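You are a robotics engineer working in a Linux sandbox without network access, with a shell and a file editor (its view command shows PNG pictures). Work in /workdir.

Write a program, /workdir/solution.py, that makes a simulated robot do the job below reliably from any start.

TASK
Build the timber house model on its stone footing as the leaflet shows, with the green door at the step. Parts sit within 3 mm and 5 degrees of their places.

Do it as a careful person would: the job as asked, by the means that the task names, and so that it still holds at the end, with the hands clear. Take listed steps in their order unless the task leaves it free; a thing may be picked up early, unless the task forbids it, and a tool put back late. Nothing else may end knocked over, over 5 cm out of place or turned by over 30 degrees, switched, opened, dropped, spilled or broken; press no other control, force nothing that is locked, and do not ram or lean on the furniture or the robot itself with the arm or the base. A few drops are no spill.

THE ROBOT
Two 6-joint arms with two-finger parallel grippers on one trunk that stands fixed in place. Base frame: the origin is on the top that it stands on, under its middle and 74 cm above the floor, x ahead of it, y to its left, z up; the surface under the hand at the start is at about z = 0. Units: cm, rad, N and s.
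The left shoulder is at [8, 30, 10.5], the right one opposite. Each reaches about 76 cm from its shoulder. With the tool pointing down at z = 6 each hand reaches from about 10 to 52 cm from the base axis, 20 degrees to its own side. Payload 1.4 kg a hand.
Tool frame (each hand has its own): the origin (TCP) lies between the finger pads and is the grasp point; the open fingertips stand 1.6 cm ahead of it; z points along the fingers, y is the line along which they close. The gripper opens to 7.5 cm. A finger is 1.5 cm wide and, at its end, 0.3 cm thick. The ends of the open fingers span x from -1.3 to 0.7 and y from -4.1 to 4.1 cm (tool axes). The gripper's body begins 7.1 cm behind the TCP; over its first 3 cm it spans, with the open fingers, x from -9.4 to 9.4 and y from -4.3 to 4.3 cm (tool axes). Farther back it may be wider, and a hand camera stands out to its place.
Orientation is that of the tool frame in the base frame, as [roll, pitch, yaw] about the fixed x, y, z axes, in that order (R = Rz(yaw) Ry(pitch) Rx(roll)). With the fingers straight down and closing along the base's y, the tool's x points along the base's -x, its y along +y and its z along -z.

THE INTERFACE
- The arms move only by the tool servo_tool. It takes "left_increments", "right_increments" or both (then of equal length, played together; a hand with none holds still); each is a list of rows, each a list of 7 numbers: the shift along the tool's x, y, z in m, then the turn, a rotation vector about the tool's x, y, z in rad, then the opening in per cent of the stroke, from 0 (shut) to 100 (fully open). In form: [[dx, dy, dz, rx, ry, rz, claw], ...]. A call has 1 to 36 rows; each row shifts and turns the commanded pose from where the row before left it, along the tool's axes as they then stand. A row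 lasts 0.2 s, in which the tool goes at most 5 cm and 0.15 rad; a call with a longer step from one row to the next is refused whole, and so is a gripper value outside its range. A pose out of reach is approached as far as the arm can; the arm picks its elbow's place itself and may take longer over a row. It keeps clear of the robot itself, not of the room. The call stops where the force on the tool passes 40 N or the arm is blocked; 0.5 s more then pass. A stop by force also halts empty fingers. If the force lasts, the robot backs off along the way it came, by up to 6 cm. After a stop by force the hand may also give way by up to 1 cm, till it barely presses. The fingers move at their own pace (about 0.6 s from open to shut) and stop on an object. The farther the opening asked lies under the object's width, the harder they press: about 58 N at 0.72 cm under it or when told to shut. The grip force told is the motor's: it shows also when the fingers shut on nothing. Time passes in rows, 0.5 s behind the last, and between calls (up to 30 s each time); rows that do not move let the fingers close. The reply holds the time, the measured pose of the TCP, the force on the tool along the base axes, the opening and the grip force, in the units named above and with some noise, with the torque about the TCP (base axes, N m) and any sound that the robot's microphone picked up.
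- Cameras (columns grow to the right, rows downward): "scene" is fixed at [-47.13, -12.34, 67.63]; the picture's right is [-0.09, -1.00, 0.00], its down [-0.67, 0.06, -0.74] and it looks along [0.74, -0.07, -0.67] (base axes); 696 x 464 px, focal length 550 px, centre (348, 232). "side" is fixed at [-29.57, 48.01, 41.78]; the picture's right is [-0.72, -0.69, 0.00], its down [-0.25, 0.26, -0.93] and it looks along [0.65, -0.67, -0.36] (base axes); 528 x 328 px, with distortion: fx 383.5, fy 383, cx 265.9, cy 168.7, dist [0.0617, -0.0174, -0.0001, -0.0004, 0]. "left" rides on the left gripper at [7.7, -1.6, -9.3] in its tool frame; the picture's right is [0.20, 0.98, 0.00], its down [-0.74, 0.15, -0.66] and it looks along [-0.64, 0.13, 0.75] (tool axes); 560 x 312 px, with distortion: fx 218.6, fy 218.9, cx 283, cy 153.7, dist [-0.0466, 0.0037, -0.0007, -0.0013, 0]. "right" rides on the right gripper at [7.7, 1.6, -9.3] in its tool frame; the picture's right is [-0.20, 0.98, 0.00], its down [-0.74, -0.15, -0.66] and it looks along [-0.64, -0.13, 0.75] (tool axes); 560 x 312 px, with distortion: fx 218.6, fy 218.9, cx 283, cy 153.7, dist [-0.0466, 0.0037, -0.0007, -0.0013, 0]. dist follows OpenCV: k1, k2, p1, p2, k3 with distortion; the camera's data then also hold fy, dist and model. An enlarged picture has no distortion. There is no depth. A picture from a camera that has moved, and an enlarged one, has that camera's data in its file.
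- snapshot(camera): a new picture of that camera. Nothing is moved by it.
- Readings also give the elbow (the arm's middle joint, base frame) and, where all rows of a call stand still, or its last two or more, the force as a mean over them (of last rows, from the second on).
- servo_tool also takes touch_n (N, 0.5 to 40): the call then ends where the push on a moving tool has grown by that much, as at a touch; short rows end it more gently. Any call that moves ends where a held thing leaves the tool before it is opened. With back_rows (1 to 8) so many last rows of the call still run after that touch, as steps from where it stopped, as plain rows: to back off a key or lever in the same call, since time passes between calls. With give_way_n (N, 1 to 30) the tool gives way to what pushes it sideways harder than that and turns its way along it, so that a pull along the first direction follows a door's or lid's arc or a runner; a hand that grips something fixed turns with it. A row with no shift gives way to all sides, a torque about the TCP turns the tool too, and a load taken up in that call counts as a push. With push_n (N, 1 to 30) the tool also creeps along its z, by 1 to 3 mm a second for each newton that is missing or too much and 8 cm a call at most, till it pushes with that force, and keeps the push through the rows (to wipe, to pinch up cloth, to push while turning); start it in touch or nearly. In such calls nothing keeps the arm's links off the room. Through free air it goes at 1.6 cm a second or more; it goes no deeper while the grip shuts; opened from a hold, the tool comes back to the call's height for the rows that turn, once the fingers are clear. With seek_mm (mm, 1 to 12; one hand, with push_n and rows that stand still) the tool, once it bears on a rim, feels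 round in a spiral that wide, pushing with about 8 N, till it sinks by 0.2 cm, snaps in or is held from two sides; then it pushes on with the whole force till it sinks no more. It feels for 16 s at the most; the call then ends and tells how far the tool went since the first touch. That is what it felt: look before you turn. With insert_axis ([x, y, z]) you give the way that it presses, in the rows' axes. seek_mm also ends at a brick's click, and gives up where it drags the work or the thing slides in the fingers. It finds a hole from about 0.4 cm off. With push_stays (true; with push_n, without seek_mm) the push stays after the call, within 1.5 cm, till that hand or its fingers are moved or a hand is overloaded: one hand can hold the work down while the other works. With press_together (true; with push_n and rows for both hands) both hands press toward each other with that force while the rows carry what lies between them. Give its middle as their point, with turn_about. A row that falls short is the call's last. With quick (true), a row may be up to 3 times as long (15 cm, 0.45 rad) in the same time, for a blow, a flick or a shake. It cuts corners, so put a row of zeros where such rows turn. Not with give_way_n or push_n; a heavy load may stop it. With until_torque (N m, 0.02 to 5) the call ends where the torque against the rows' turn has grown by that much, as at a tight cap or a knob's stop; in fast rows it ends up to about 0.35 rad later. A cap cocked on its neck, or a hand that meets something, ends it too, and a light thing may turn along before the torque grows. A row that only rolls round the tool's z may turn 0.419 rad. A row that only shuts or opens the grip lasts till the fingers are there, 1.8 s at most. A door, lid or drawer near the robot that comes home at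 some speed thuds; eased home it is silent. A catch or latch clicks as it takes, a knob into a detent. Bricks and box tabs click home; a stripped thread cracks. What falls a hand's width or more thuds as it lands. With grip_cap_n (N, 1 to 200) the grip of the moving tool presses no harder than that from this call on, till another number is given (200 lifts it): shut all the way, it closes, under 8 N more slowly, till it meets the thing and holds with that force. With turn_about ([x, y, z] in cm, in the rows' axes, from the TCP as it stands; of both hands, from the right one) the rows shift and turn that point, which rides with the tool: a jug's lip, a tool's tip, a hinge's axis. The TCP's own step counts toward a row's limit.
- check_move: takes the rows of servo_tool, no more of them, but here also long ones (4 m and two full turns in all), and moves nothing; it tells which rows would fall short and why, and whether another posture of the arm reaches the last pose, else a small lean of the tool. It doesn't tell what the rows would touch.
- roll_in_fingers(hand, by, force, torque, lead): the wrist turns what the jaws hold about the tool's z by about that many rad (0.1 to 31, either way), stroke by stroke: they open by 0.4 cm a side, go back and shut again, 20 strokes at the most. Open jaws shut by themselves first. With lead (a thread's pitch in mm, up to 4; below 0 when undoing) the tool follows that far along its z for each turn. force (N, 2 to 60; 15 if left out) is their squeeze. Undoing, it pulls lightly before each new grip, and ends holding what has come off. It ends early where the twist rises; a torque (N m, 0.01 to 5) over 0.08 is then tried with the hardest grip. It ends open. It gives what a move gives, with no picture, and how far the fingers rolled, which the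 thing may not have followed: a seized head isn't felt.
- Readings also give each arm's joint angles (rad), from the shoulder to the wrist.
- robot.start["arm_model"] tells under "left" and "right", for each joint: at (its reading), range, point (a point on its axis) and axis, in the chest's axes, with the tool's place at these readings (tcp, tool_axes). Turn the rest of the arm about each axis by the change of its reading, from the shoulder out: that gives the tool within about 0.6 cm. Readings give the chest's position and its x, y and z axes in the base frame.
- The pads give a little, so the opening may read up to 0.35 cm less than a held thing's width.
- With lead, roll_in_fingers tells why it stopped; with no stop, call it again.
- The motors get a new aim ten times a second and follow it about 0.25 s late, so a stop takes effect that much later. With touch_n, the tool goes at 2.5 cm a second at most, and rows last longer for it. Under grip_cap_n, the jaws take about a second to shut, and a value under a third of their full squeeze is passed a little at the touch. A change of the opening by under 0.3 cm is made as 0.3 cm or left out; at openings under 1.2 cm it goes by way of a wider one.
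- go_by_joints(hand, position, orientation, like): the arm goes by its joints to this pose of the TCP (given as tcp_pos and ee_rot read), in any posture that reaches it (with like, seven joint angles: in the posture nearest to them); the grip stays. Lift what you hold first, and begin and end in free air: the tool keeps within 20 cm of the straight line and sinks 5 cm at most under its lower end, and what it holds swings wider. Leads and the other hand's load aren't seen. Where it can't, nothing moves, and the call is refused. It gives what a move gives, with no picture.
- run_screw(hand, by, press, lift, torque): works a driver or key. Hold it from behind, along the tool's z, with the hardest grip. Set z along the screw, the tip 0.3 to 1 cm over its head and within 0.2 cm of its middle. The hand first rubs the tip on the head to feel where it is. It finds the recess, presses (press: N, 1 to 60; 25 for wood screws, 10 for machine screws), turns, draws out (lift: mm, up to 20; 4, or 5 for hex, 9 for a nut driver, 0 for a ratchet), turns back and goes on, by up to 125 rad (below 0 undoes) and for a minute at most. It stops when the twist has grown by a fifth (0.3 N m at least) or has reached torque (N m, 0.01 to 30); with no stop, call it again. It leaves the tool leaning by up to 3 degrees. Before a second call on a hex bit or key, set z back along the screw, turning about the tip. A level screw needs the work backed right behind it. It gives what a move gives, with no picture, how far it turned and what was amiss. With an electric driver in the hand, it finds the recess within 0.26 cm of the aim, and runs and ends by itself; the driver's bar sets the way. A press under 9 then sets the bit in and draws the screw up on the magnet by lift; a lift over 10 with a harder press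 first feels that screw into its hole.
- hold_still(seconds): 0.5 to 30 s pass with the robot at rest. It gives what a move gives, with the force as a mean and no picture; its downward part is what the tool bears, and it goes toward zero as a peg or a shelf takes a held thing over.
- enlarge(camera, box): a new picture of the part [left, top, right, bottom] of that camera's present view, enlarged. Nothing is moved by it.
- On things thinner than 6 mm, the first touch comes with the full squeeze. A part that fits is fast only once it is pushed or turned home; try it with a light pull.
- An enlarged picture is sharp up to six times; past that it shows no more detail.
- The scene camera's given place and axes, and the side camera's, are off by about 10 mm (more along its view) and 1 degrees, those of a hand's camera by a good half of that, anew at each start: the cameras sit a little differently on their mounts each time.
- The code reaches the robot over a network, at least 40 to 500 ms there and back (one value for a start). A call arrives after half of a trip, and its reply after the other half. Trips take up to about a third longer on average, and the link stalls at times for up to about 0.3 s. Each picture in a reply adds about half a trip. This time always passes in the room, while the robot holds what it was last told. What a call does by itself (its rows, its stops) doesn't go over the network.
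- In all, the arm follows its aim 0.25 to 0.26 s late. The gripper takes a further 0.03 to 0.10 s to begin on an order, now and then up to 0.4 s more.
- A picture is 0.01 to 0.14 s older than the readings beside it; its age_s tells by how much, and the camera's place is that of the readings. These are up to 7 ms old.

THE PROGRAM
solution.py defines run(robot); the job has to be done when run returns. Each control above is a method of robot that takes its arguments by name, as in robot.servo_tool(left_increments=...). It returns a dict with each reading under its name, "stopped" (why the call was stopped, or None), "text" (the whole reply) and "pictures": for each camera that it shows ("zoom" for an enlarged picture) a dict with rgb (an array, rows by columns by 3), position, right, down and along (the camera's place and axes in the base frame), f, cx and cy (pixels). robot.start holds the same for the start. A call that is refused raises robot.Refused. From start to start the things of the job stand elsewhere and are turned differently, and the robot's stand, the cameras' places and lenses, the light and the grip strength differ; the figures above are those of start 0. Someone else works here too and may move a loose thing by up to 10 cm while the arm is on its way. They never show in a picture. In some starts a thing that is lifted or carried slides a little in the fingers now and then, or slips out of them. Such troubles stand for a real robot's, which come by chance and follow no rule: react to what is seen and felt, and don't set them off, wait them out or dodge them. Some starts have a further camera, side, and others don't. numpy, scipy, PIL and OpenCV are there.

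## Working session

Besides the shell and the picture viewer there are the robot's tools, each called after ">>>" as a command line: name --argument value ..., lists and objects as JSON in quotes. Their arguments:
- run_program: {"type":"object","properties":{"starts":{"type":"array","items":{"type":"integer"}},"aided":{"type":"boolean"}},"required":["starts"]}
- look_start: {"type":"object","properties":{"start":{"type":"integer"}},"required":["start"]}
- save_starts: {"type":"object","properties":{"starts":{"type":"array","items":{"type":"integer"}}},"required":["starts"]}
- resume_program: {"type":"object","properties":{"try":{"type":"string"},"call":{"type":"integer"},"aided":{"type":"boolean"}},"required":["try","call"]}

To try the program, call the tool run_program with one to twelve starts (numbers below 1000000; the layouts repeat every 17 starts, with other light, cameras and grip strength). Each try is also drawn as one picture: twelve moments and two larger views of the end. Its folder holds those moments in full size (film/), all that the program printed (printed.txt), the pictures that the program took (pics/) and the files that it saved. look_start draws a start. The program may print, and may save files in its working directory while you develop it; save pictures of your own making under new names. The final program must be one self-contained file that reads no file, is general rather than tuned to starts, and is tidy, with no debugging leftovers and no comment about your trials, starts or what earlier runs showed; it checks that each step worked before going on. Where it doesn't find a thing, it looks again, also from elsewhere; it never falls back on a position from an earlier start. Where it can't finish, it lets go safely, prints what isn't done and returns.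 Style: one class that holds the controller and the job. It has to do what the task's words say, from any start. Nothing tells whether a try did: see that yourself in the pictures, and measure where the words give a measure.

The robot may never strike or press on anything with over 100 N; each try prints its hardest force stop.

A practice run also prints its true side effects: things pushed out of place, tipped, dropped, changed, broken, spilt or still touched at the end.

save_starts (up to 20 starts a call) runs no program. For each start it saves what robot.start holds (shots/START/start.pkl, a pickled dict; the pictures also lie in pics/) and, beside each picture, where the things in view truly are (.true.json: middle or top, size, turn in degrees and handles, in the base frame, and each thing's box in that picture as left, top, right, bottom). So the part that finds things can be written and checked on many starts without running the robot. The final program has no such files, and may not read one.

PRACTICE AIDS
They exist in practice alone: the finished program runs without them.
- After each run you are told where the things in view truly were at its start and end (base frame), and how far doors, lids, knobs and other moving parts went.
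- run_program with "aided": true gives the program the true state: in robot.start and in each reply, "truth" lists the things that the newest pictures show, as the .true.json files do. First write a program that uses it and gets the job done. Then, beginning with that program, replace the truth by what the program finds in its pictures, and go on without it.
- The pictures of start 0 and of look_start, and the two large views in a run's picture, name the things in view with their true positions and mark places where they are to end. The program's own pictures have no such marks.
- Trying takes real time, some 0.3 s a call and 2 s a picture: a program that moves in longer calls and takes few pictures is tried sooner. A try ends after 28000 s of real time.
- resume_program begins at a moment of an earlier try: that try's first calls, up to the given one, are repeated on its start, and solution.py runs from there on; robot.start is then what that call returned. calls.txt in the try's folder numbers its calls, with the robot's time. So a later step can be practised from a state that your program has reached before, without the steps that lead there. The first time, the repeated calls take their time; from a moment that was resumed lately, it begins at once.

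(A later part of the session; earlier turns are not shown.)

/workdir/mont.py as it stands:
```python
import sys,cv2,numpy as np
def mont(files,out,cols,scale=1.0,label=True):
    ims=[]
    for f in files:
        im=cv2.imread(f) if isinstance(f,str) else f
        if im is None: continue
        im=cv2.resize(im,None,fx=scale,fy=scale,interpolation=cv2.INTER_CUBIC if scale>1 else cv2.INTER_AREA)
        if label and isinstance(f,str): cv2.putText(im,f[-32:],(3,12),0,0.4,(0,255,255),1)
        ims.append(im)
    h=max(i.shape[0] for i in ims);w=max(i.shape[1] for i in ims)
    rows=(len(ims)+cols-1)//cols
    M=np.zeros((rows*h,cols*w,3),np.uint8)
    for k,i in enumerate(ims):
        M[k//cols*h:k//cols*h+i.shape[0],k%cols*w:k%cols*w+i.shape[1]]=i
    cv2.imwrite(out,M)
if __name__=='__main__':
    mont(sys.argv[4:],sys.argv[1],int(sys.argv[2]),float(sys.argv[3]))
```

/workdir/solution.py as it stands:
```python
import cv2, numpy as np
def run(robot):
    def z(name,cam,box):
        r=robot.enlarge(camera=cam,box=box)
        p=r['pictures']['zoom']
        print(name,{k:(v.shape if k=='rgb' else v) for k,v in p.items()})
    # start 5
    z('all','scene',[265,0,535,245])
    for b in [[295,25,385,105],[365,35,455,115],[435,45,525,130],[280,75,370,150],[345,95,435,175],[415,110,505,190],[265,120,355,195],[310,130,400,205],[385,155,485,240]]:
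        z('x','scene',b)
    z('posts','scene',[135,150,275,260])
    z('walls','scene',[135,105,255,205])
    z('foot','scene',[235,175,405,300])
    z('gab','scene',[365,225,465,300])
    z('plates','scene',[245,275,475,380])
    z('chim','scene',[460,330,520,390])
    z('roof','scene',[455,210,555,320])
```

>>> run_program --starts '[5]' --aided true

```text
start 5: the program ran to its end; ended at 10 s after 17 calls; force stops 0; side effects: none; picture: runs/002_start5/film.png
truly, at the start (base frame, cm): stone footing middle [35.6, 12.7, 1.3], turned -93.0 degrees; corner post middle [20.6, 30.3, 4.9], turned -70.0 degrees; corner post middle [35.2, 26.2, 4.9], turned 18.0 degrees; corner post middle [26.2, 39.1, 4.9], turned -106.0 degrees; corner post middle [27.9, 56.0, 4.9], turned 17.0 degrees; window wall middle [37.8, 41.6, 3.9], turned -8.0 degrees; end wall middle [37.1, 36.1, 3.9], turned -8.0 degrees; end wall middle [38.5, 47.0, 3.9], turned -8.0 degrees; door wall middle [39.3, 52.5, 3.9], turned -8.0 degrees; wall plate middle [20.1, 5.9, 0.5], turned -93.0 degrees; wall plate middle [24.7, -8.0, 0.5], turned -90.0 degrees; gable middle [38.8, -1.6, 2.3], turned -99.0 degrees; gable middle [40.5, -6.5, 2.3], turned -90.0 degrees; ridge beam middle [28.8, -9.8, 2.6], turned -84.0 degrees; roof middle [48.9, -20.4, 3.2], turned -102.0 degrees; chimney middle [28.4, -22.3, 1.5], turned -79.0 degrees
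truly, at the end (base frame, cm): stone footing middle [35.6, 12.7, 1.3], turned -93.0 degrees; corner post middle [20.6, 30.3, 4.9], turned -70.0 degrees; corner post middle [35.2, 26.2, 4.9], turned 18.0 degrees; corner post middle [26.2, 39.1, 4.9], turned -106.0 degrees; corner post middle [27.9, 56.0, 4.9], turned 17.0 degrees; window wall middle [37.8, 41.6, 3.9], turned -8.0 degrees; end wall middle [37.1, 36.1, 3.9], turned -8.0 degrees; end wall middle [38.5, 47.0, 3.9], turned -8.0 degrees; door wall middle [39.3, 52.5, 3.9], turned -8.0 degrees; wall plate middle [20.1, 5.9, 0.5], turned -93.0 degrees; wall plate middle [24.7, -8.0, 0.5], turned -90.0 degrees; gable middle [38.8, -1.6, 2.3], turned -99.0 degrees; gable middle [40.5, -6.5, 2.3], turned -90.0 degrees; ridge beam middle [28.8, -9.8, 2.6], turned -84.0 degrees; roof middle [48.9, -20.4, 3.2], turned -102.0 degrees; chimney middle [28.4, -22.3, 1.5], turned -79.0 degrees
-0.3775, -0.7587]), 'along': array([ 0.6184,  0.4397, -0.6514]), 'f': 3943.5, 'cx': 583.1, 'cy': 692.9, 'age_s': 0.129, 'rgb': (464, 696, 3)}
x {'position': array([-26.49, -34.79,  74.27]), 'right': array([ 0.5795, -0.815 ,  0.    ]), 'down': array([-0.5309, -0.3775, -0.7587]), 'along': array([ 0.6184,  0.4397, -0.6514]), 'f': 3943.5, 'cx': 304.7, 'cy': 631.0, 'age_s': 0.135, 'rgb': (464, 696, 3)}
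x {'position': array([-26.49, -34.79,  74.27]), 'right': array([ 0.5795, -0.815 ,  0.    ]), 'down': array([-0.5309, -0.3775, -0.7587]), 'along': array([ 0.6184,  0.4397, -0.6514]), 'f': 3479.5, 'cx': -126.9, 'cy': 420.3, 'age_s': 0.128, 'rgb': (464, 696, 3)}
posts {'position': array([-26.49, -34.79,  74.27]), 'right': array([ 0.5795, -0.815 ,  0.    ]), 'down': array([-0.5309, -0.3775, -0.7587]), 'along': array([ 0.6184,  0.4397, -0.6514]), 'f': 2688.7, 'cx': 951.2, 'cy': 345.9, 'age_s': 0.108, 'rgb': (464, 696, 3)}
walls {'position': array([-26.49, -34.79,  74.27]), 'right': array([ 0.5795, -0.815 ,  0.    ]), 'down': array([-0.5309, -0.3775, -0.7587]), 'along': array([ 0.6184,  0.4397, -0.6514]), 'f': 2957.6, 'cx': 1057.9, 'cy': 589.3, 'age_s': 0.104, 'rgb': (464, 696, 3)}
foot {'position': array([-26.49, -34.79,  74.27]), 'right': array([ 0.5795, -0.815 ,  0.    ]), 'down': array([-0.5309, -0.3775, -0.7587]), 'along': array([ 0.6184,  0.4397, -0.6514]), 'f': 2366.1, 'cx': 451.9, 'cy': 211.6, 'age_s': 0.106, 'rgb': (464, 696, 3)}
gab {'position': array([-26.49, -34.79,  74.27]), 'right': array([ 0.5795, -0.815 ,  0.    ]), 'down': array([-0.5309, -0.3775, -0.7587]), 'along': array([ 0.6184,  0.4397, -0.6514]), 'f': 3943.5, 'cx': -66.5, 'cy': 43.3, 'age_s': 0.123, 'rgb': (464, 696, 3)}
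plates {'position': array([-26.49, -34.79,  74.27]), 'right': array([ 0.5795, -0.815 ,  0.    ]), 'down': array([-0.5309, -0.3775, -0.7587]), 'along': array([ 0.6184,  0.4397, -0.6514]), 'f': 1928.9, 'cx': 311.7, 'cy': -57.0, 'age_s': 0.119, 'rgb': (464, 696, 3)}
chim {'position': array([-26.49, -34.79,  74.27]), 'right': array([ 0.5795, -0.815 ,  0.    ]), 'down': array([-0.5309, -0.3775, -0.7587]), 'along': array([ 0.6184,  0.4397, -0.6514]), 'f': 4929.3, 'cx': -750.1, 'cy': -757.9, 'age_s': 0.108, 'rgb': (464, 696, 3)}
roof {'position': array([-26.49, -34.79,  74.27]), 'right': array([ 0.5795, -0.815 ,  0.    ]), 'down': array([-0.5309, -0.3775, -0.7587]), 'along': array([ 0.6184,  0.4397, -0.6514]), 'f': 2688.7, 'cx': -314.3, 'cy': 92.8, 'age_s': 0.134, 'rgb': (464, 696, 3)}
```

```bash
cd /workdir; ls runs/002_start5 runs/002_start5/*; cat runs/002_start5/calls.txt; cd runs/002_start5/pics; python3 ../../../mont.py ../../../v/a.png 2 1 $(ls *zoom.png | sed -n 2,7p); python3 ../../../mont.py ../../../v/b.png 2 1 $(ls *zoom.png | sed -n 8,13p);  python3 ../../../mont.py ../../../v/c.png 2 1 $(ls *zoom.png | sed -n 14,17p)
```

```text
runs/002_start5/calls.txt
runs/002_start5/film.png
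runs/002_start5/printed.txt
runs/002_start5/solution.py

runs/002_start5:
calls.txt
film
film.png
pics
printed.txt
solution.py

runs/002_start5/film:
00_0s.png
01_0s.png
02_0s.png
03_5s.png
04_5s.png
05_5s.png
06_5s.png
07_5s.png
08_5s.png
09_10s.png
10_10s.png
11_10s.png

runs/002_start5/pics:
000_left.json
000_left.png
000_right.json
000_right.png
000_scene.json
000_scene.png
000_side.json
000_side.png
001_zoom.json
001_zoom.png
002_zoom.json
002_zoom.png
003_zoom.json
003_zoom.png
004_zoom.json
004_zoom.png
005_zoom.json
005_zoom.png
006_zoom.json
006_zoom.png
007_zoom.json
007_zoom.png
008_zoom.json
008_zoom.png
009_zoom.json
009_zoom.png
010_zoom.json
010_zoom.png
012_zoom.json
012_zoom.png
013_zoom.json
013_zoom.png
014_zoom.json
014_zoom.png
015_zoom.json
015_zoom.png
016_zoom.json
016_zoom.png
017_zoom.json
017_zoom.png
018_zoom.json
018_zoom.png
1 0.2 s enlarge
2 0.9 s enlarge
3 1.4 s enlarge
4 2.0 s enlarge
5 2.6 s enlarge
6 3.1 s enlarge
7 3.7 s enlarge
8 4.2 s enlarge
9 4.8 s enlarge
10 5.3 s enlarge
11 5.9 s enlarge
12 6.5 s enlarge
13 7.1 s enlarge
14 7.7 s enlarge
15 8.2 s enlarge
16 8.8 s enlarge
17 9.4 s enlarge
```

View /workdir/v/a.png

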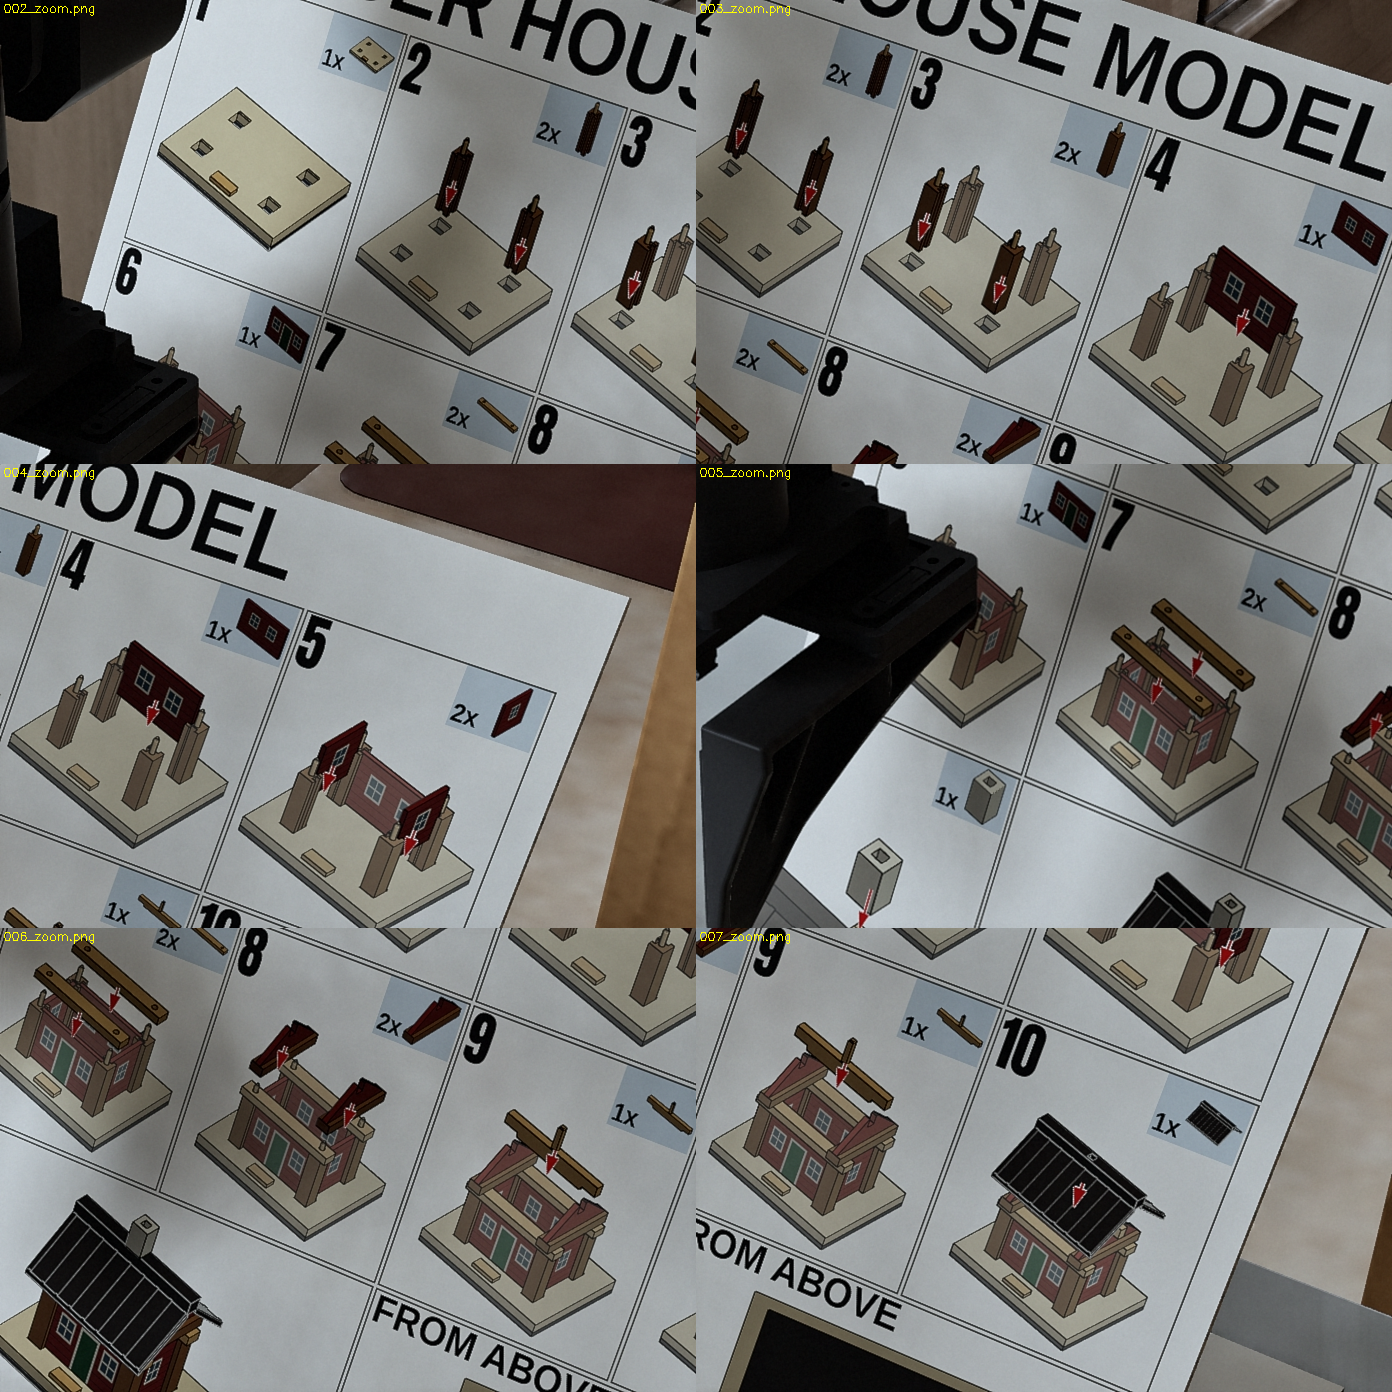

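View /workdir/v/b.png

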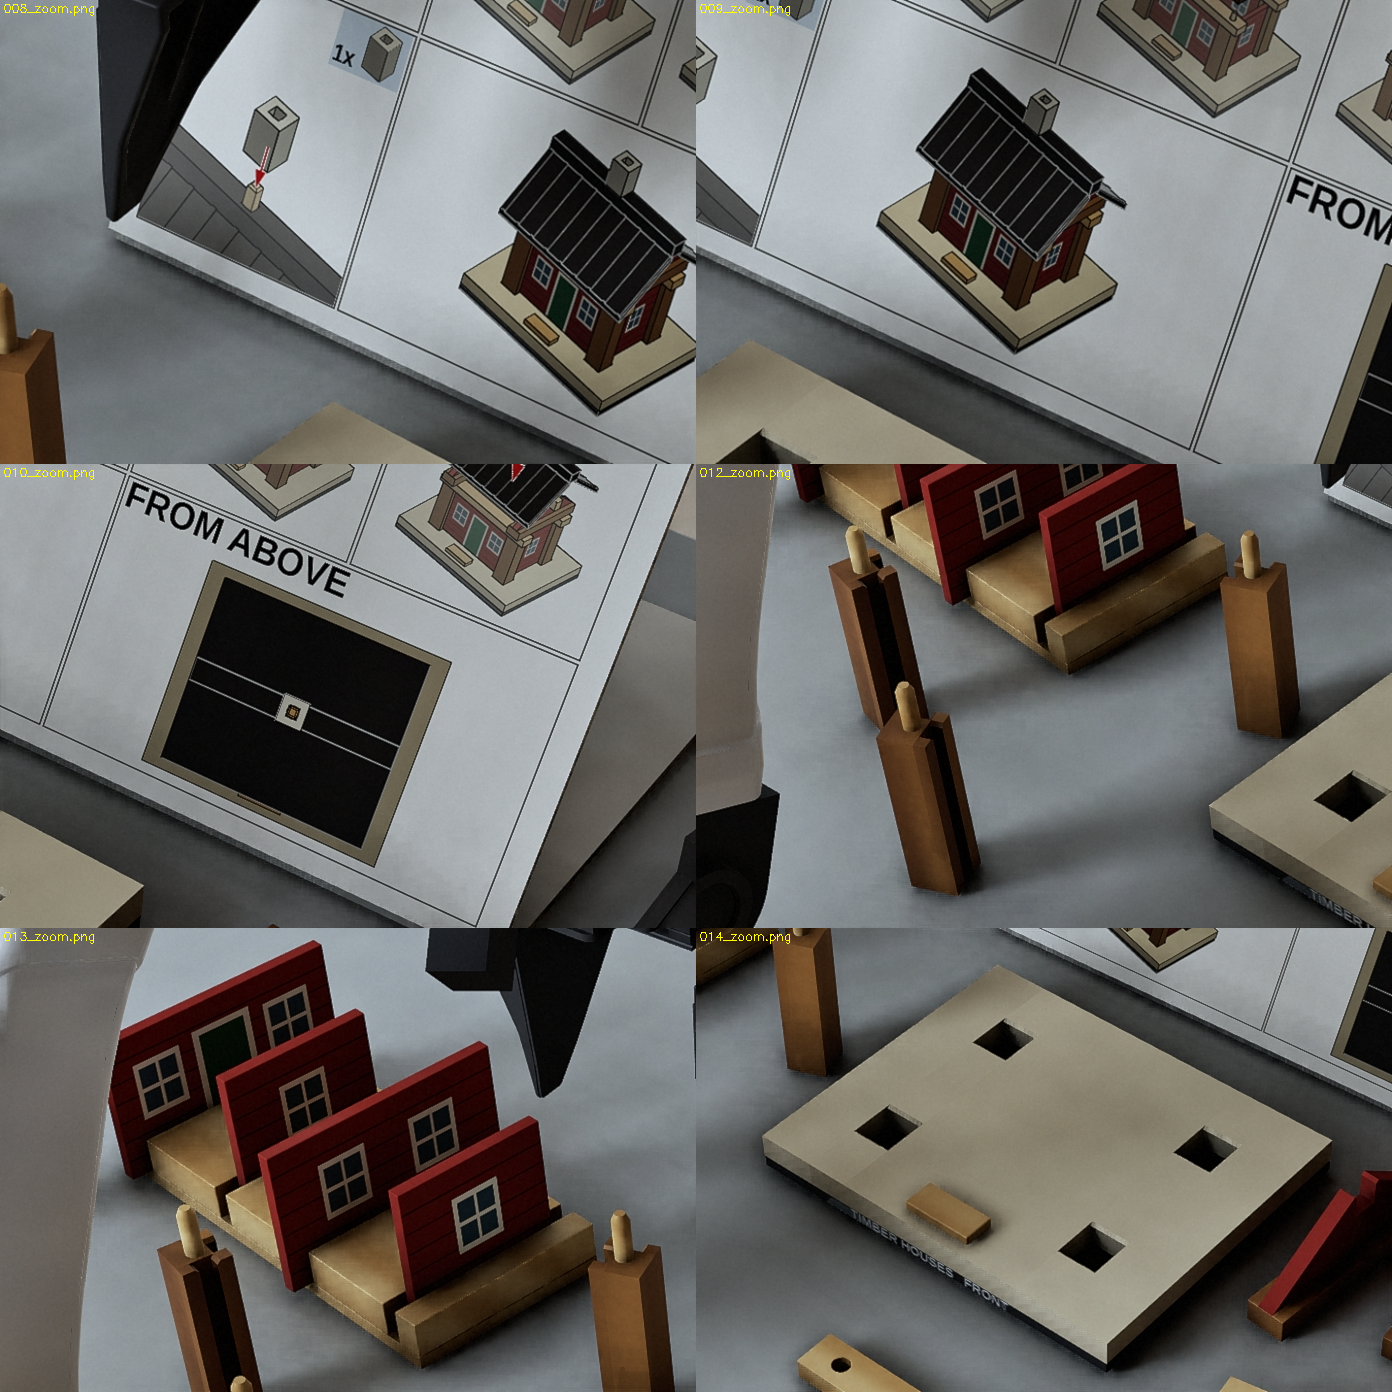

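View /workdir/v/c.png

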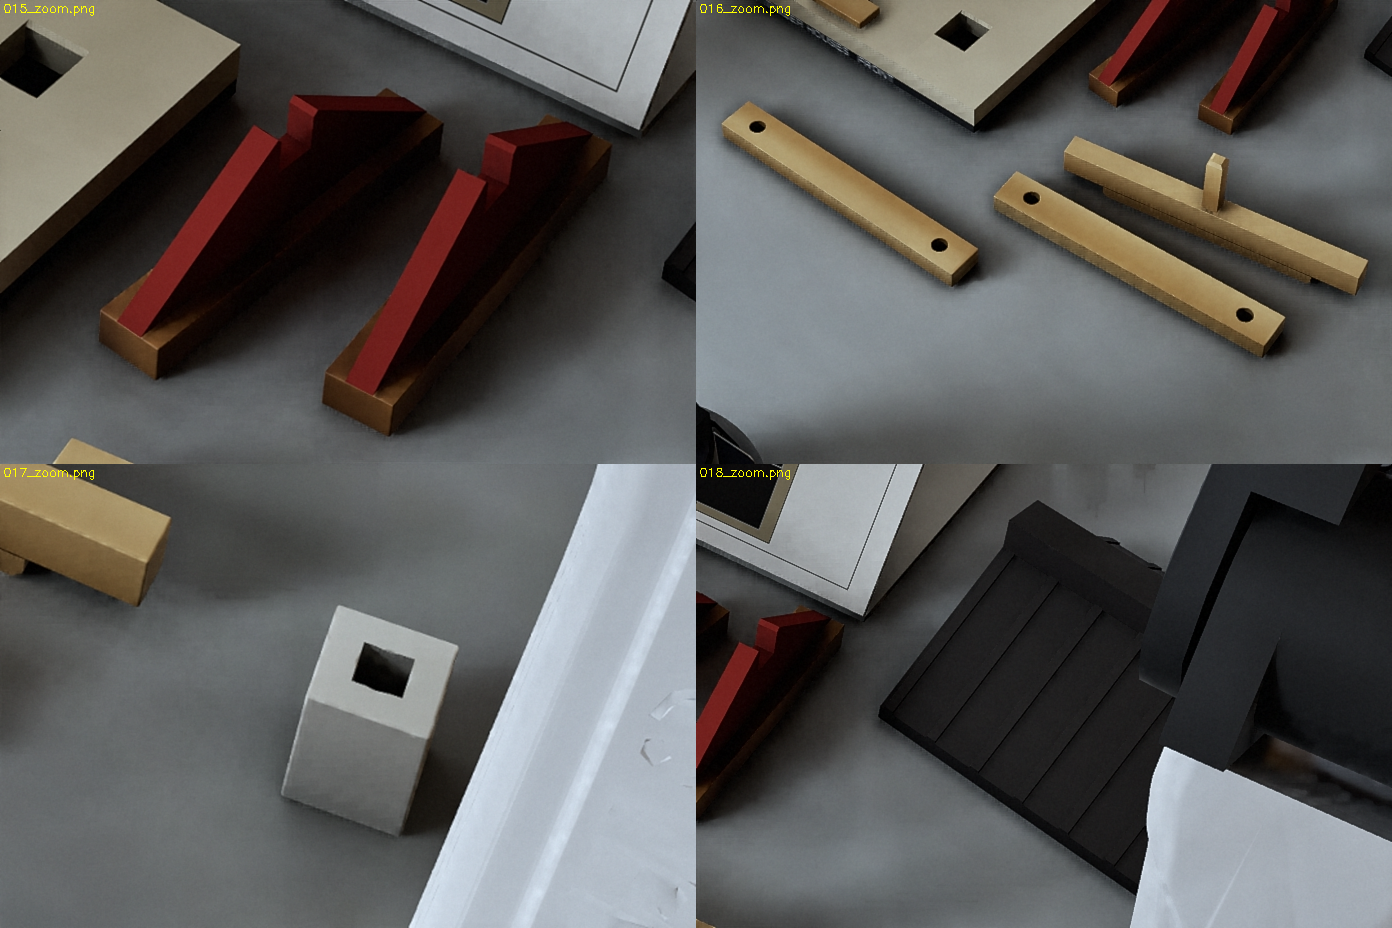

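>>> save_starts --starts '[17,34,31,48,18,19,20,32]'

```text
shots/17: start.pkl, pics/000_scene.true.json, pics/000_right.true.json, pics/000_left.true.json, pics/000_side.true.json
shots/34: start.pkl, pics/000_scene.true.json, pics/000_right.true.json, pics/000_left.true.json, pics/000_side.true.json
shots/31: start.pkl, pics/000_scene.true.json, pics/000_right.true.json, pics/000_left.true.json, pics/000_side.true.json
shots/48: start.pkl, pics/000_scene.true.json, pics/000_right.true.json, pics/000_left.true.json, pics/000_side.true.json
shots/18: start.pkl, pics/000_scene.true.json, pics/000_right.true.json, pics/000_left.true.json, pics/000_side.true.json
shots/19: start.pkl, pics/000_scene.true.json, pics/000_right.true.json, pics/000_left.true.json, pics/000_side.true.json
shots/20: start.pkl, pics/000_scene.true.json, pics/000_right.true.json, pics/000_left.true.json, pics/000_side.true.json
shots/32: start.pkl, pics/000_scene.true.json, pics/000_right.true.json, pics/000_left.true.json, pics/000_side.true.json
```

```bash
cd /workdir; python3 - <<'E'
import json,pickle,collections,os
S=collections.defaultdict(set)
for s in sorted(int(x) for x in os.listdir('shots')):
    T={}
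    for c in ['scene','side','left','right']:
        try: t=json.load(open(f'shots/{s}/pics/000_{c}.true.json'))['things']
        except: continue
        for x in t: T[(x['name'],tuple(x['centre']))]=x
    for x in T.values(): S[x['name']].add(tuple(x['size']))
    st=pickle.load(open(f'shots/{s}/start.pkl','rb'))
    P=st['pictures']
    if s>=17:
        print('start',s,s%17,list(P),P['scene']['position'])
        print('   '+'; '.join(f"{x['name'][:8]} {x['centre'][0]:.0f},{x['centre'][1]:.0f} y{x['yaw']:.0f}"+(f" t{x['tilt']}" if x['tilt'] else '') for x in T.values()))
    print(s,[(c,P[c]['rgb'].shape[:2],P[c]['f']) for c in P],P['left']['cx'],P['left']['cy'],P['left'].get('dist'))
print(S)
E
```

```text
0 [('scene', (464, 696), 550.2), ('right', (312, 560), 218.6), ('left', (312, 560), 218.6), ('side', (328, 528), 383.5)] 283.0 153.7 [-0.0466  0.0037 -0.0007 -0.0013  0.    ]
1 [('scene', (464, 696), 637.4), ('right', (312, 560), 218.6), ('left', (312, 560), 218.6), ('side', (328, 528), 443.1)] 283.0 153.7 [-0.0466  0.0037 -0.0007 -0.0013  0.    ]
2 [('scene', (464, 696), 637.4), ('right', (312, 560), 218.6), ('left', (312, 560), 218.6), ('side', (328, 528), 443.1)] 283.0 153.7 [-0.0466  0.0037 -0.0007 -0.0013  0.    ]
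3 [('scene', (464, 696), 637.4), ('right', (312, 560), 218.6), ('left', (312, 560), 218.6), ('side', (328, 528), 443.1)] 283.0 153.7 [-0.0466  0.0037 -0.0007 -0.0013  0.    ]
4 [('scene', (464, 696), 637.4), ('right', (312, 560), 218.6), ('left', (312, 560), 218.6), ('side', (328, 528), 443.1)] 283.0 153.7 [-0.0466  0.0037 -0.0007 -0.0013  0.    ]
5 [('scene', (464, 696), 637.4), ('right', (312, 560), 218.6), ('left', (312, 560), 218.6), ('side', (328, 528), 443.1)] 283.0 153.7 [-0.0466  0.0037 -0.0007 -0.0013  0.    ]
6 [('scene', (464, 696), 591.5), ('right', (312, 560), 218.6), ('left', (312, 560), 218.6), ('side', (328, 528), 443.1)] 283.0 153.7 [-0.0466  0.0037 -0.0007 -0.0013  0.    ]
7 [('scene', (464, 696), 637.4), ('right', (312, 560), 218.6), ('left', (312, 560), 218.6), ('side', (328, 528), 439.6)] 283.0 153.7 [-0.0466  0.0037 -0.0007 -0.0013  0.    ]
8 [('scene', (464, 696), 503.3), ('right', (312, 560), 218.6), ('left', (312, 560), 218.6), ('side', (328, 528), 443.1)] 283.0 153.7 [-0.0466  0.0037 -0.0007 -0.0013  0.    ]
9 [('scene', (464, 696), 611.5), ('right', (312, 560), 218.6), ('left', (312, 560), 218.6), ('side', (328, 528), 419.2)] 283.0 153.7 [-0.0466  0.0037 -0.0007 -0.0013  0.    ]
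10 [('scene', (464, 696), 637.4), ('right', (312, 560), 218.6), ('left', (312, 560), 218.6), ('side', (328, 528), 443.1)] 283.0 153.7 [-0.0466  0.0037 -0.0007 -0.0013  0.    ]
11 [('scene', (464, 696), 637.4), ('right', (312, 560), 218.6), ('left', (312, 560), 218.6), ('side', (328, 528), 443.1)] 283.0 153.7 [-0.0466  0.0037 -0.0007 -0.0013  0.    ]
12 [('scene', (464, 696), 577.8), ('right', (312, 560), 218.6), ('left', (312, 560), 218.6), ('side', (328, 528), 396.0)] 283.0 153.7 [-0.0466  0.0037 -0.0007 -0.0013  0.    ]
13 [('scene', (464, 696), 578.5), ('right', (312, 560), 218.6), ('left', (312, 560), 218.6), ('side', (328, 528), 413.5)] 283.0 153.7 [-0.0466  0.0037 -0.0007 -0.0013  0.    ]
14 [('scene', (464, 696), 637.4), ('right', (312, 560), 218.6), ('left', (312, 560), 218.6), ('side', (328, 528), 389.5)] 283.0 153.7 [-0.0466  0.0037 -0.0007 -0.0013  0.    ]
15 [('scene', (464, 696), 507.9), ('right', (312, 560), 218.6), ('left', (312, 560), 218.6), ('side', (328, 528), 443.1)] 283.0 153.7 [-0.0466  0.0037 -0.0007 -0.0013  0.    ]
16 [('scene', (464, 696), 637.4), ('right', (312, 560), 218.6), ('left', (312, 560), 218.6), ('side', (328, 528), 443.1)] 283.0 153.7 [-0.0466  0.0037 -0.0007 -0.0013  0.    ]
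start 17 0 ['scene', 'right', 'left', 'side'] [-9.68 51.03 64.54]
   stone fo 27,-14 y-40; corner p 11,-15 y-28; corner p -7,-20 y-59 t90; corner p 7,-9 y-19; corner p -9,-8 y81; window w 10,7 y48; end wall 14,3 y48; end wall 6,10 y48; door wal 2,14 y48; wall pla 29,-38 y-29; wall pla 21,-38 y-46; gable 43,-21 y-50; gable 48,-27 y-39; ridge be 40,-35 y-48; roof 67,-29 y-39; chimney 44,-47 y-79
17 [('scene', (464, 696), 543.1), ('right', (312, 560), 218.6), ('left', (312, 560), 218.6), ('side', (328, 528), 385.2)] 283.0 153.7 [-0.0466  0.0037 -0.0007 -0.0013  0.    ]
start 18 1 ['scene', 'right', 'left', 'side'] [-33.51  92.81 101.12]
   stone fo 39,17 y-84; corner p 20,22 y-87; corner p 16,36 y-14; corner p 24,40 y-120; corner p 29,56 y4; window w 36,38 y-25; end wall 34,33 y-25; end wall 38,43 y-25; door wal 41,48 y-25; wall pla 14,3 y-104; wall pla 22,-12 y-90; gable 38,0 y-90; gable 37,-7 y-115; ridge be 30,-8 y-90; roof 44,-21 y-88; chimney 27,-24 y-78
18 [('scene', (464, 696), 637.4), ('right', (312, 560), 218.6), ('left', (312, 560), 218.6), ('side', (328, 528), 443.1)] 283.0 153.7 [-0.0466  0.0037 -0.0007 -0.0013  0.    ]
start 19 2 ['scene', 'right', 'left', 'side'] [ 9.47 62.71 93.89]
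   stone fo 33,16 y-82; corner p 22,30 y-108; corner p 17,29 y38; corner p 17,39 y-73; corner p 20,49 y-23; window w 40,43 y6; end wall 41,37 y6; end wall 39,48 y6; door wal 39,54 y6; wall pla 12,5 y-95; wall pla 19,-2 y-88; gable 41,-0 y-87; gable 41,-7 y-89; ridge be 32,-13 y-77; roof 50,-20 y-123; chimney 35,-26 y-111
19 [('scene', (464, 696), 503.3), ('right', (312, 560), 218.6), ('left', (312, 560), 218.6), ('side', (328, 528), 443.1)] 283.0 153.7 [-0.0466  0.0037 -0.0007 -0.0013  0.    ]
start 20 3 ['scene', 'right', 'left', 'side'] [88.91 49.33 61.82]
   stone fo 35,17 y-105; corner p 22,31 y-75; corner p 25,38 y-28; corner p 19,46 y-94; corner p 22,51 y-1; window w 35,38 y-7; end wall 34,33 y-7; end wall 35,44 y-7; door wal 36,49 y-7; wall pla 9,6 y-85; wall pla 17,-3 y-92; gable 39,-2 y-83; gable 41,-9 y-99; ridge be 29,-8 y-94; roof 42,-25 y-112; chimney 24,-13 y-56
20 [('scene', (464, 696), 602.5), ('right', (312, 560), 218.6), ('left', (312, 560), 218.6), ('side', (328, 528), 443.1)] 283.0 153.7 [-0.0466  0.0037 -0.0007 -0.0013  0.    ]
start 31 14 ['scene', 'right', 'left', 'side'] [-81.52   0.16  86.37]
   stone fo 30,-13 y-36; corner p 12,-19 y-56; corner p 2,-9 y13; corner p 1,-18 y-6; corner p -2,-12 y65; window w 12,5 y38; end wall 15,0 y38; end wall 8,9 y38; door wal 5,13 y38; wall pla 26,-46 y-10; wall pla 29,-34 y-34; gable 43,-22 y-58; gable 49,-29 y-48; ridge be 43,-37 y-45; roof 67,-30 y-49; chimney 56,-46 y-81
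31 [('scene', (464, 696), 637.4), ('right', (312, 560), 218.6), ('left', (312, 560), 218.6), ('side', (328, 528), 443.1)] 283.0 153.7 [-0.0466  0.0037 -0.0007 -0.0013  0.    ]
start 32 15 ['scene', 'right', 'left', 'side'] [89.77 76.82 87.1 ]
   stone fo 40,-3 y-90; corner p 22,14 y-104; corner p 23,19 y31; corner p 13,19 y-112; corner p 19,32 y7; window w 41,20 y-13; end wall 40,15 y-13; end wall 42,26 y-13; door wal 44,31 y-13; wall pla 20,-19 y-97; wall pla 25,-28 y-90; gable 39,-22 y-81; gable 39,-28 y-94; ridge be 30,-26 y-88; roof 45,-41 y-78; chimney 31,-38 y-111
32 [('scene', (464, 696), 637.4), ('right', (312, 560), 218.6), ('left', (312, 560), 218.6), ('side', (328, 528), 419.5)] 283.0 153.7 [-0.0466  0.0037 -0.0007 -0.0013  0.    ]
start 34 0 ['scene', 'right', 'left', 'side'] [ 1.57 33.23 89.35]
   stone fo 27,-14 y-40; corner p 11,-15 y-28; corner p -7,-20 y-59 t90; corner p 7,-9 y-19; corner p -9,-8 y81; window w 10,7 y48; end wall 14,3 y48; end wall 6,10 y48; door wal 2,14 y48; wall pla 29,-38 y-29; wall pla 21,-38 y-46; gable 43,-21 y-50; gable 48,-27 y-39; ridge be 40,-35 y-48; roof 67,-29 y-39; chimney 44,-47 y-79
34 [('scene', (464, 696), 469.9), ('right', (312, 560), 218.6), ('left', (312, 560), 218.6), ('side', (328, 528), 443.1)] 283.0 153.7 [-0.0466  0.0037 -0.0007 -0.0013  0.    ]
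start 48 14 ['scene', 'right', 'left', 'side'] [-83.28  -0.53  83.4 ]
   stone fo 30,-13 y-36; corner p 12,-19 y-56; corner p 2,-9 y13; corner p 1,-18 y-6; corner p -2,-12 y65; window w 12,5 y38; end wall 15,0 y38; end wall 8,9 y38; door wal 5,13 y38; wall pla 26,-46 y-10; wall pla 29,-34 y-34; gable 43,-22 y-58; gable 49,-29 y-48; ridge be 43,-37 y-45; roof 67,-30 y-49; chimney 56,-46 y-81
48 [('scene', (464, 696), 637.4), ('right', (312, 560), 218.6), ('left', (312, 560), 218.6), ('side', (328, 528), 353.8)] 283.0 153.7 [-0.0466  0.0037 -0.0007 -0.0013  0.    ]
defaultdict(<class 'set'>, {'stone footing': {(20.0, 16.0, 2.5)}, 'corner post': {(2.0, 2.0, 9.8)}, 'window wall': {(10.8, 0.6, 6.5)}, 'end wall': {(6.9, 0.6, 6.5)}, 'door wall': {(10.9, 0.6, 6.5)}, 'wall plate': {(15.2, 2.0, 1.0)}, 'gable': {(2.0, 11.6, 4.7)}, 'ridge beam': {(15.6, 1.2, 5.2)}, 'roof': {(17.2, 14.4, 6.4)}, 'chimney': {(2.2, 2.2, 3.0)}, 'house leaflet': {(42.0, 19.3, 26.5)}})
```

```bash
cd /workdir; mkdir -p exp; cat > exp/kin.py <<'E'
import numpy as np, time, pickle
from scipy.spatial.transform import Rotation as Rot
def rx(a):
    c,s=np.cos(a),np.sin(a); return np.array([[1,0,0],[0,c,-s],[0,s,c]])
def ry(a):
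    c,s=np.cos(a),np.sin(a); return np.array([[c,0,s],[0,1,0],[-s,0,c]])
def rz(a):
    c,s=np.cos(a),np.sin(a); return np.array([[c,-s,0],[s,c,0],[0,0,1]])
def pose(R=None,p=(0,0,0)):
    T=np.eye(4)
    if R is not None: T[:3,:3]=R
    T[:3,3]=p; return T
def inv(T):
    return pose(T[:3,:3].T,-T[:3,:3].T@T[:3,3])
L1,L2,B2,D5,D6,X6=26.4,np.hypot(24.5,6),np.arctan2(6,24.5),7.4,16.62,4.4
BASE={'left':np.array([6,30,10.5]),'right':np.array([6,-30,10.5])}
def canon(hand,q7):
    s=-1 if hand=='left' else 1
    return np.array([s*q7[0],q7[1],q7[3],q7[4],s*(q7[5]-np.pi/2),s*q7[6]])
LO=lambda h: np.array([-3.019 if h=='left' else -2.583,-1.536,0.035,-1.536,-1.536,-2.059])
HI=lambda h: np.array([2.583 if h=='left' else 3.019,2.059,3.054,1.536,1.536,2.059])
def fk(hand,q):
    T=pose(rz(q[0]),BASE[hand])@pose(ry(q[1]),(2,0,0))@pose(ry(q[2]),(0,0,L1))@pose(ry(q[3]),(-6,0,24.5))@pose(rx(q[4]),(0,0,D5))@pose(rz(q[5]))@pose(None,(X6,0,D6))
    return T
def ik(hand,T):
    R=T[:3,:3]; W=T[:3,3]-R@[X6,0,D6]-BASE[hand]
    q1=np.arctan2(W[1],W[0]); M=rz(-q1)@R
    q5=-np.arcsin(np.clip(M[1,2],-1,1)); ph=np.arctan2(M[0,2],M[2,2])%(2*np.pi); q6=np.arctan2(M[1,0],M[1,1])
    r=np.hypot(W[0],W[1])-2-D5*np.sin(ph); h=W[2]-D5*np.cos(ph)
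    c=(r*r+h*h-L1*L1-L2*L2)/(2*L1*L2)
    if abs(c)>1: return None
    e=np.arccos(c); q2=np.arctan2(r,h)-np.arctan2(L2*np.sin(e),L1+L2*c); q3=e+B2
    return np.array([q1,q2,q3,ph-q2-q3,q5,q6])
def read(r,h):
    return pose(Rot.from_euler('xyz',r[h+'_ee_rot']).as_matrix(),r[h+'_tcp_pos'])
def rows_between(A,B,claw,step=2.0,turn=0.1,n=None):
    D=inv(A)@B; rv=Rot.from_matrix(D[:3,:3]).as_rotvec()
    n=n or max(1,int(np.ceil(max(np.linalg.norm(D[:3,3])/step,np.linalg.norm(rv)/turn))))
    P=[A@pose(Rot.from_rotvec(rv*k/n).as_matrix(),D[:3,3]*k/n) for k in range(n+1)]
    return rows_of(P,claw)
def rows_of(P,claw):
    out=[]
    for a,b in zip(P,P[1:]):
        d=inv(a)@b; out.append([float(x) for x in [*(d[:3,3]/100),*Rot.from_matrix(d[:3,:3]).as_rotvec(),claw]])
    return out
def tool(p,yaw=0,tilt=0,side=0):
    "fingers down, leaning outward by tilt along the heading yaw"
    return pose(rz(np.radians(yaw))@ry(np.pi-np.radians(tilt))@rx(np.radians(side)),p)
E
cat > exp/e1.py <<'E'
def run(robot):
    np.set_printoptions(precision=4,suppress=True,linewidth=160)
    h='left'; log=[]
    r=robot.start; C=read(r,h)
    def show(tag,r,t0):
        T=read(r,h); q=canon(h,r[h+'_joint angles']); qc=ik(h,C)
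        print(tag,'t%.1f'%r['clock'],'real %.1f'%(time.time()-t0),'err',T[:3,3]-C[:3,3],'dq',q-qc,'fk',(fk(h,q)[:3,3]-T[:3,3]).round(2),'F',r[h+'_force'],r['stopped'],list(r.get('pictures',{})))
        log.append((tag,C.copy(),{k:v for k,v in r.items() if k!='pictures'}))
    def go(tag,B,extra=0,**k):
        nonlocal C
        t0=time.time()
        r=robot.servo_tool(left_increments=rows_between(C,B,100,**k)+[[0,0,0,0,0,0,100]]*extra); C=B; show(tag,r,t0); return r
    r=go('zero',C); print(r['text'])
    go('zero',C)
    go('up',tool([33,22,19],-15,20))
    for i in range(3): go('zero',C)
    t0=time.time(); show('hold',robot.hold_still(seconds=2),t0)
    for ax in range(3):
        for sg in (1,-1):
            for i in range(8):
                d=np.zeros(3); d[ax]=0.15*sg
                go('d%d%+d'%(ax,sg),pose(None,d)@C)
    for d in [(3,0,0),(-3,0,0),(0,-3,0),(0,3,0),(0,0,-4),(0,0,4)]:
        go('big%s'%(d,),pose(None,d)@C); go('zero',C)
    t0=time.time(); r=robot.snapshot(camera='left'); print(time.time()-t0,r['text'],list(r))
    t0=time.time(); r=robot.enlarge(camera='left',box=[140,0,420,156]); print(time.time()-t0,r['text'],list(r)); print({k:(v.shape if k=='rgb' else v) for k,v in r['pictures']['zoom'].items()})
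    r=robot.enlarge(camera='left',box=[0,0,560,312]); print({k:(v.shape if k=='rgb' else v) for k,v in r['pictures']['zoom'].items()})
    r=robot.enlarge(camera='left',box=[200,0,300,200]); print({k:(v.shape if k=='rgb' else v) for k,v in r['pictures']['zoom'].items()})
    print(robot.check_move(left_increments=[[0,0,-0.3,0,0,0,100]])['text'])
    pickle.dump(log,open('e1.pkl','wb'))
E
cat exp/kin.py exp/e1.py > solution.py
python3 - <<'E'
import sys; sys.path.insert(0,'/workdir/exp')
from kin import *
for s in [0,7,13]:
    st=pickle.load(open(f'/workdir/shots/{s}/start.pkl','rb'))
    for h in ['left','right']:
        q=canon(h,st['arm_model'][h]['at']); T=fk(h,q); D=inv(T)@read(st,h)
        print(h,D[:3,3].round(3),Rot.from_matrix(D[:3,:3]).as_rotvec().round(4),(ik(h,T)-q).round(5))
E
```

```text
left [0.015 0.021 0.042] [ 0.0002  0.     -0.0002] [-0.  0.  0. -0.  0. -0.]
right [0.004 0.008 0.015] [-0.0007 -0.0001  0.0008] [ 0. -0.  0. -0. -0.  0.]
left [0.004 0.004 0.013] [ 0.0012  0.0002 -0.0005] [ 0. -0.  0. -0. -0. -0.]
right [ 0.006 -0.006 -0.012] [ 0.0005 -0.0005  0.0006] [ 0. -0.  0. -0. -0.  0.]
left [-0.01   0.015  0.01 ] [-0.0005  0.001  -0.0007] [ 0. -0.  0. -0.  0.  0.]
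right [0.007 0.006 0.01 ] [0.0014 0.0006 0.0004] [-0.  0.  0. -0. -0. -0.]
```

>>> run_program --starts '[5]'

```text
start 5: the program ran to its end; ended at 80 s after 72 calls; force stops 0; side effects: none; picture: runs/004_start5/film.png
truly, at the start (base frame, cm): stone footing middle [35.6, 12.7, 1.3], turned -93.0 degrees; corner post middle [20.6, 30.3, 4.9], turned -70.0 degrees; corner post middle [35.2, 26.2, 4.9], turned 18.0 degrees; corner post middle [26.2, 39.1, 4.9], turned -106.0 degrees; corner post middle [27.9, 56.0, 4.9], turned 17.0 degrees; window wall middle [37.8, 41.6, 3.9], turned -8.0 degrees; end wall middle [37.1, 36.1, 3.9], turned -8.0 degrees; end wall middle [38.5, 47.0, 3.9], turned -8.0 degrees; door wall middle [39.3, 52.5, 3.9], turned -8.0 degrees; wall plate middle [20.1, 5.9, 0.5], turned -93.0 degrees; wall plate middle [24.7, -8.0, 0.5], turned -90.0 degrees; gable middle [38.8, -1.6, 2.3], turned -99.0 degrees; gable middle [40.5, -6.5, 2.3], turned -90.0 degrees; ridge beam middle [28.8, -9.8, 2.6], turned -84.0 degrees; roof middle [48.9, -20.4, 3.2], turned -102.0 degrees; chimney middle [28.4, -22.3, 1.5], turned -79.0 degrees
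truly, at the end (base frame, cm): stone footing middle [35.6, 12.7, 1.3], turned -93.0 degrees; corner post middle [20.6, 30.3, 4.9], turned -70.0 degrees; corner post middle [35.2, 26.2, 4.9], turned 18.0 degrees; corner post middle [26.2, 39.1, 4.9], turned -106.0 degrees; corner post middle [27.9, 56.0, 4.9], turned 17.0 degrees; window wall middle [37.8, 41.6, 3.9], turned -8.0 degrees; end wall middle [37.1, 36.1, 3.9], turned -8.0 degrees; end wall middle [38.5, 47.0, 3.9], turned -8.0 degrees; door wall middle [39.3, 52.5, 3.9], turned -8.0 degrees; wall plate middle [20.1, 5.9, 0.5], turned -93.0 degrees; wall plate middle [24.7, -8.0, 0.5], turned -90.0 degrees; gable middle [38.8, -1.6, 2.3], turned -99.0 degrees; gable middle [40.5, -6.5, 2.3], turned -90.0 degrees; ridge beam middle [28.8, -9.8, 2.6], turned -84.0 degrees; roof middle [48.9, -20.4, 3.2], turned -102.0 degrees; chimney middle [28.4, -22.3, 1.5], turned -79.0 degrees
F [1.2, -0.2, 1.9] None []
zero t67.4 real 0.3 err [0.33 0.06 0.11] dq [ 0.0056  0.0051 -0.0074 -0.0044  0.0023  0.0071] fk [-0.02  0.01 -0.01] F [1.2, -0.4, 1.2] None []
big(0, -3, 0) t68.8 real 0.4 err [-0.1   0.16 -0.02] dq [ 0.0049 -0.0072  0.0083 -0.0034  0.0049  0.0052] fk [ 0.01 -0.03 -0.01] F [-1.0, 0.6, -2.0] None []
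zero t69.9 real 0.3 err [-0.11  0.15 -0.01] dq [ 0.0049 -0.0072  0.0083 -0.0034  0.0049  0.0052] fk [ 0.02 -0.02 -0.02] F [-1.1, 0.7, -1.0] None []
big(0, 3, 0) t71.2 real 0.4 err [ 0.13 -0.09 -0.11] dq [-0.0054  0.0051 -0.0004 -0.0044 -0.0097 -0.0089] fk [0.01 0.02 0.01] F [0.4, -0.8, 1.3] None []
zero t72.2 real 0.6 err [ 0.13 -0.08 -0.11] dq [-0.0054  0.0051 -0.0004 -0.0034 -0.0097 -0.0089] fk [-0.01  0.01  0.  ] F [1.4, -0.3, 0.5] None []
big(0, 0, -4) t73.5 real 0.4 err [-0.01 -0.02 -0.17] dq [-0.0034  0.0031  0.0012 -0.     -0.0097 -0.0089] fk [0.01 0.05 0.05] F [2.1, -1.1, 1.0] None []
zero t74.6 real 0.3 err [-0.02 -0.02 -0.17] dq [-0.0034  0.0031  0.0012 -0.     -0.0097 -0.0089] fk [0.02 0.05 0.05] F [0.7, -0.7, 1.8] None []
big(0, 0, 4) t75.8 real 0.4 err [-0.22  0.07 -0.16] dq [-0.0034 -0.0169  0.0236 -0.0134 -0.0077 -0.0069] fk [-0.01  0.   -0.02] F [0.0, 0.2, -1.7] None []
zero t76.9 real 0.3 err [-0.22  0.07 -0.16] dq [-0.0034 -0.0169  0.0236 -0.0134 -0.0077 -0.0069] fk [-0.01  0.   -0.02] F [-1.3, 0.5, -1.0] None []
1.01247239112854 taken ['stopped', 'text', 'taken', 'pictures']
0.5065755844116211 1.92 times; it has an f, cx and cy of its own ['stopped', 'text', '1.92 times; it has an f, cx and cy of its own', 'pictures']
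{'position': array([22.2 , 23.15, 24.87]), 'right': array([ 0.0636,  0.9958, -0.0653]), 'down': array([0.4831, 0.0265, 0.8752]), 'along': array([ 0.8733, -0.0872, -0.4794]), 'f': 419.2, 'cx': 285.0, 'cy': 306.9, 'age_s': 0.109, 'rgb': (312, 560, 3)}
{'position': array([22.2 , 23.15, 24.87]), 'right': array([ 0.0636,  0.9958, -0.0653]), 'down': array([0.4831, 0.0265, 0.8752]), 'along': array([ 0.8733, -0.0872, -0.4794]), 'f': 196.8, 'cx': 281.1, 'cy': 152.8, 'age_s': 0.128, 'rgb': (312, 560, 3)}
{'position': array([22.2 , 23.15, 24.88]), 'right': array([ 0.0636,  0.9958, -0.0653]), 'down': array([0.483 , 0.0265, 0.8752]), 'along': array([ 0.8733, -0.0872, -0.4794]), 'f': 333.6, 'cx': 331.5, 'cy': 240.6, 'age_s': 0.134, 'rgb': (312, 560, 3)}
left hand would fall short: row 1 (row 1: joint 4 at its end (1 is at the shoulder); short by 22.6 cm and 0.0 rad; no clear posture reaches the last pose from here)
```

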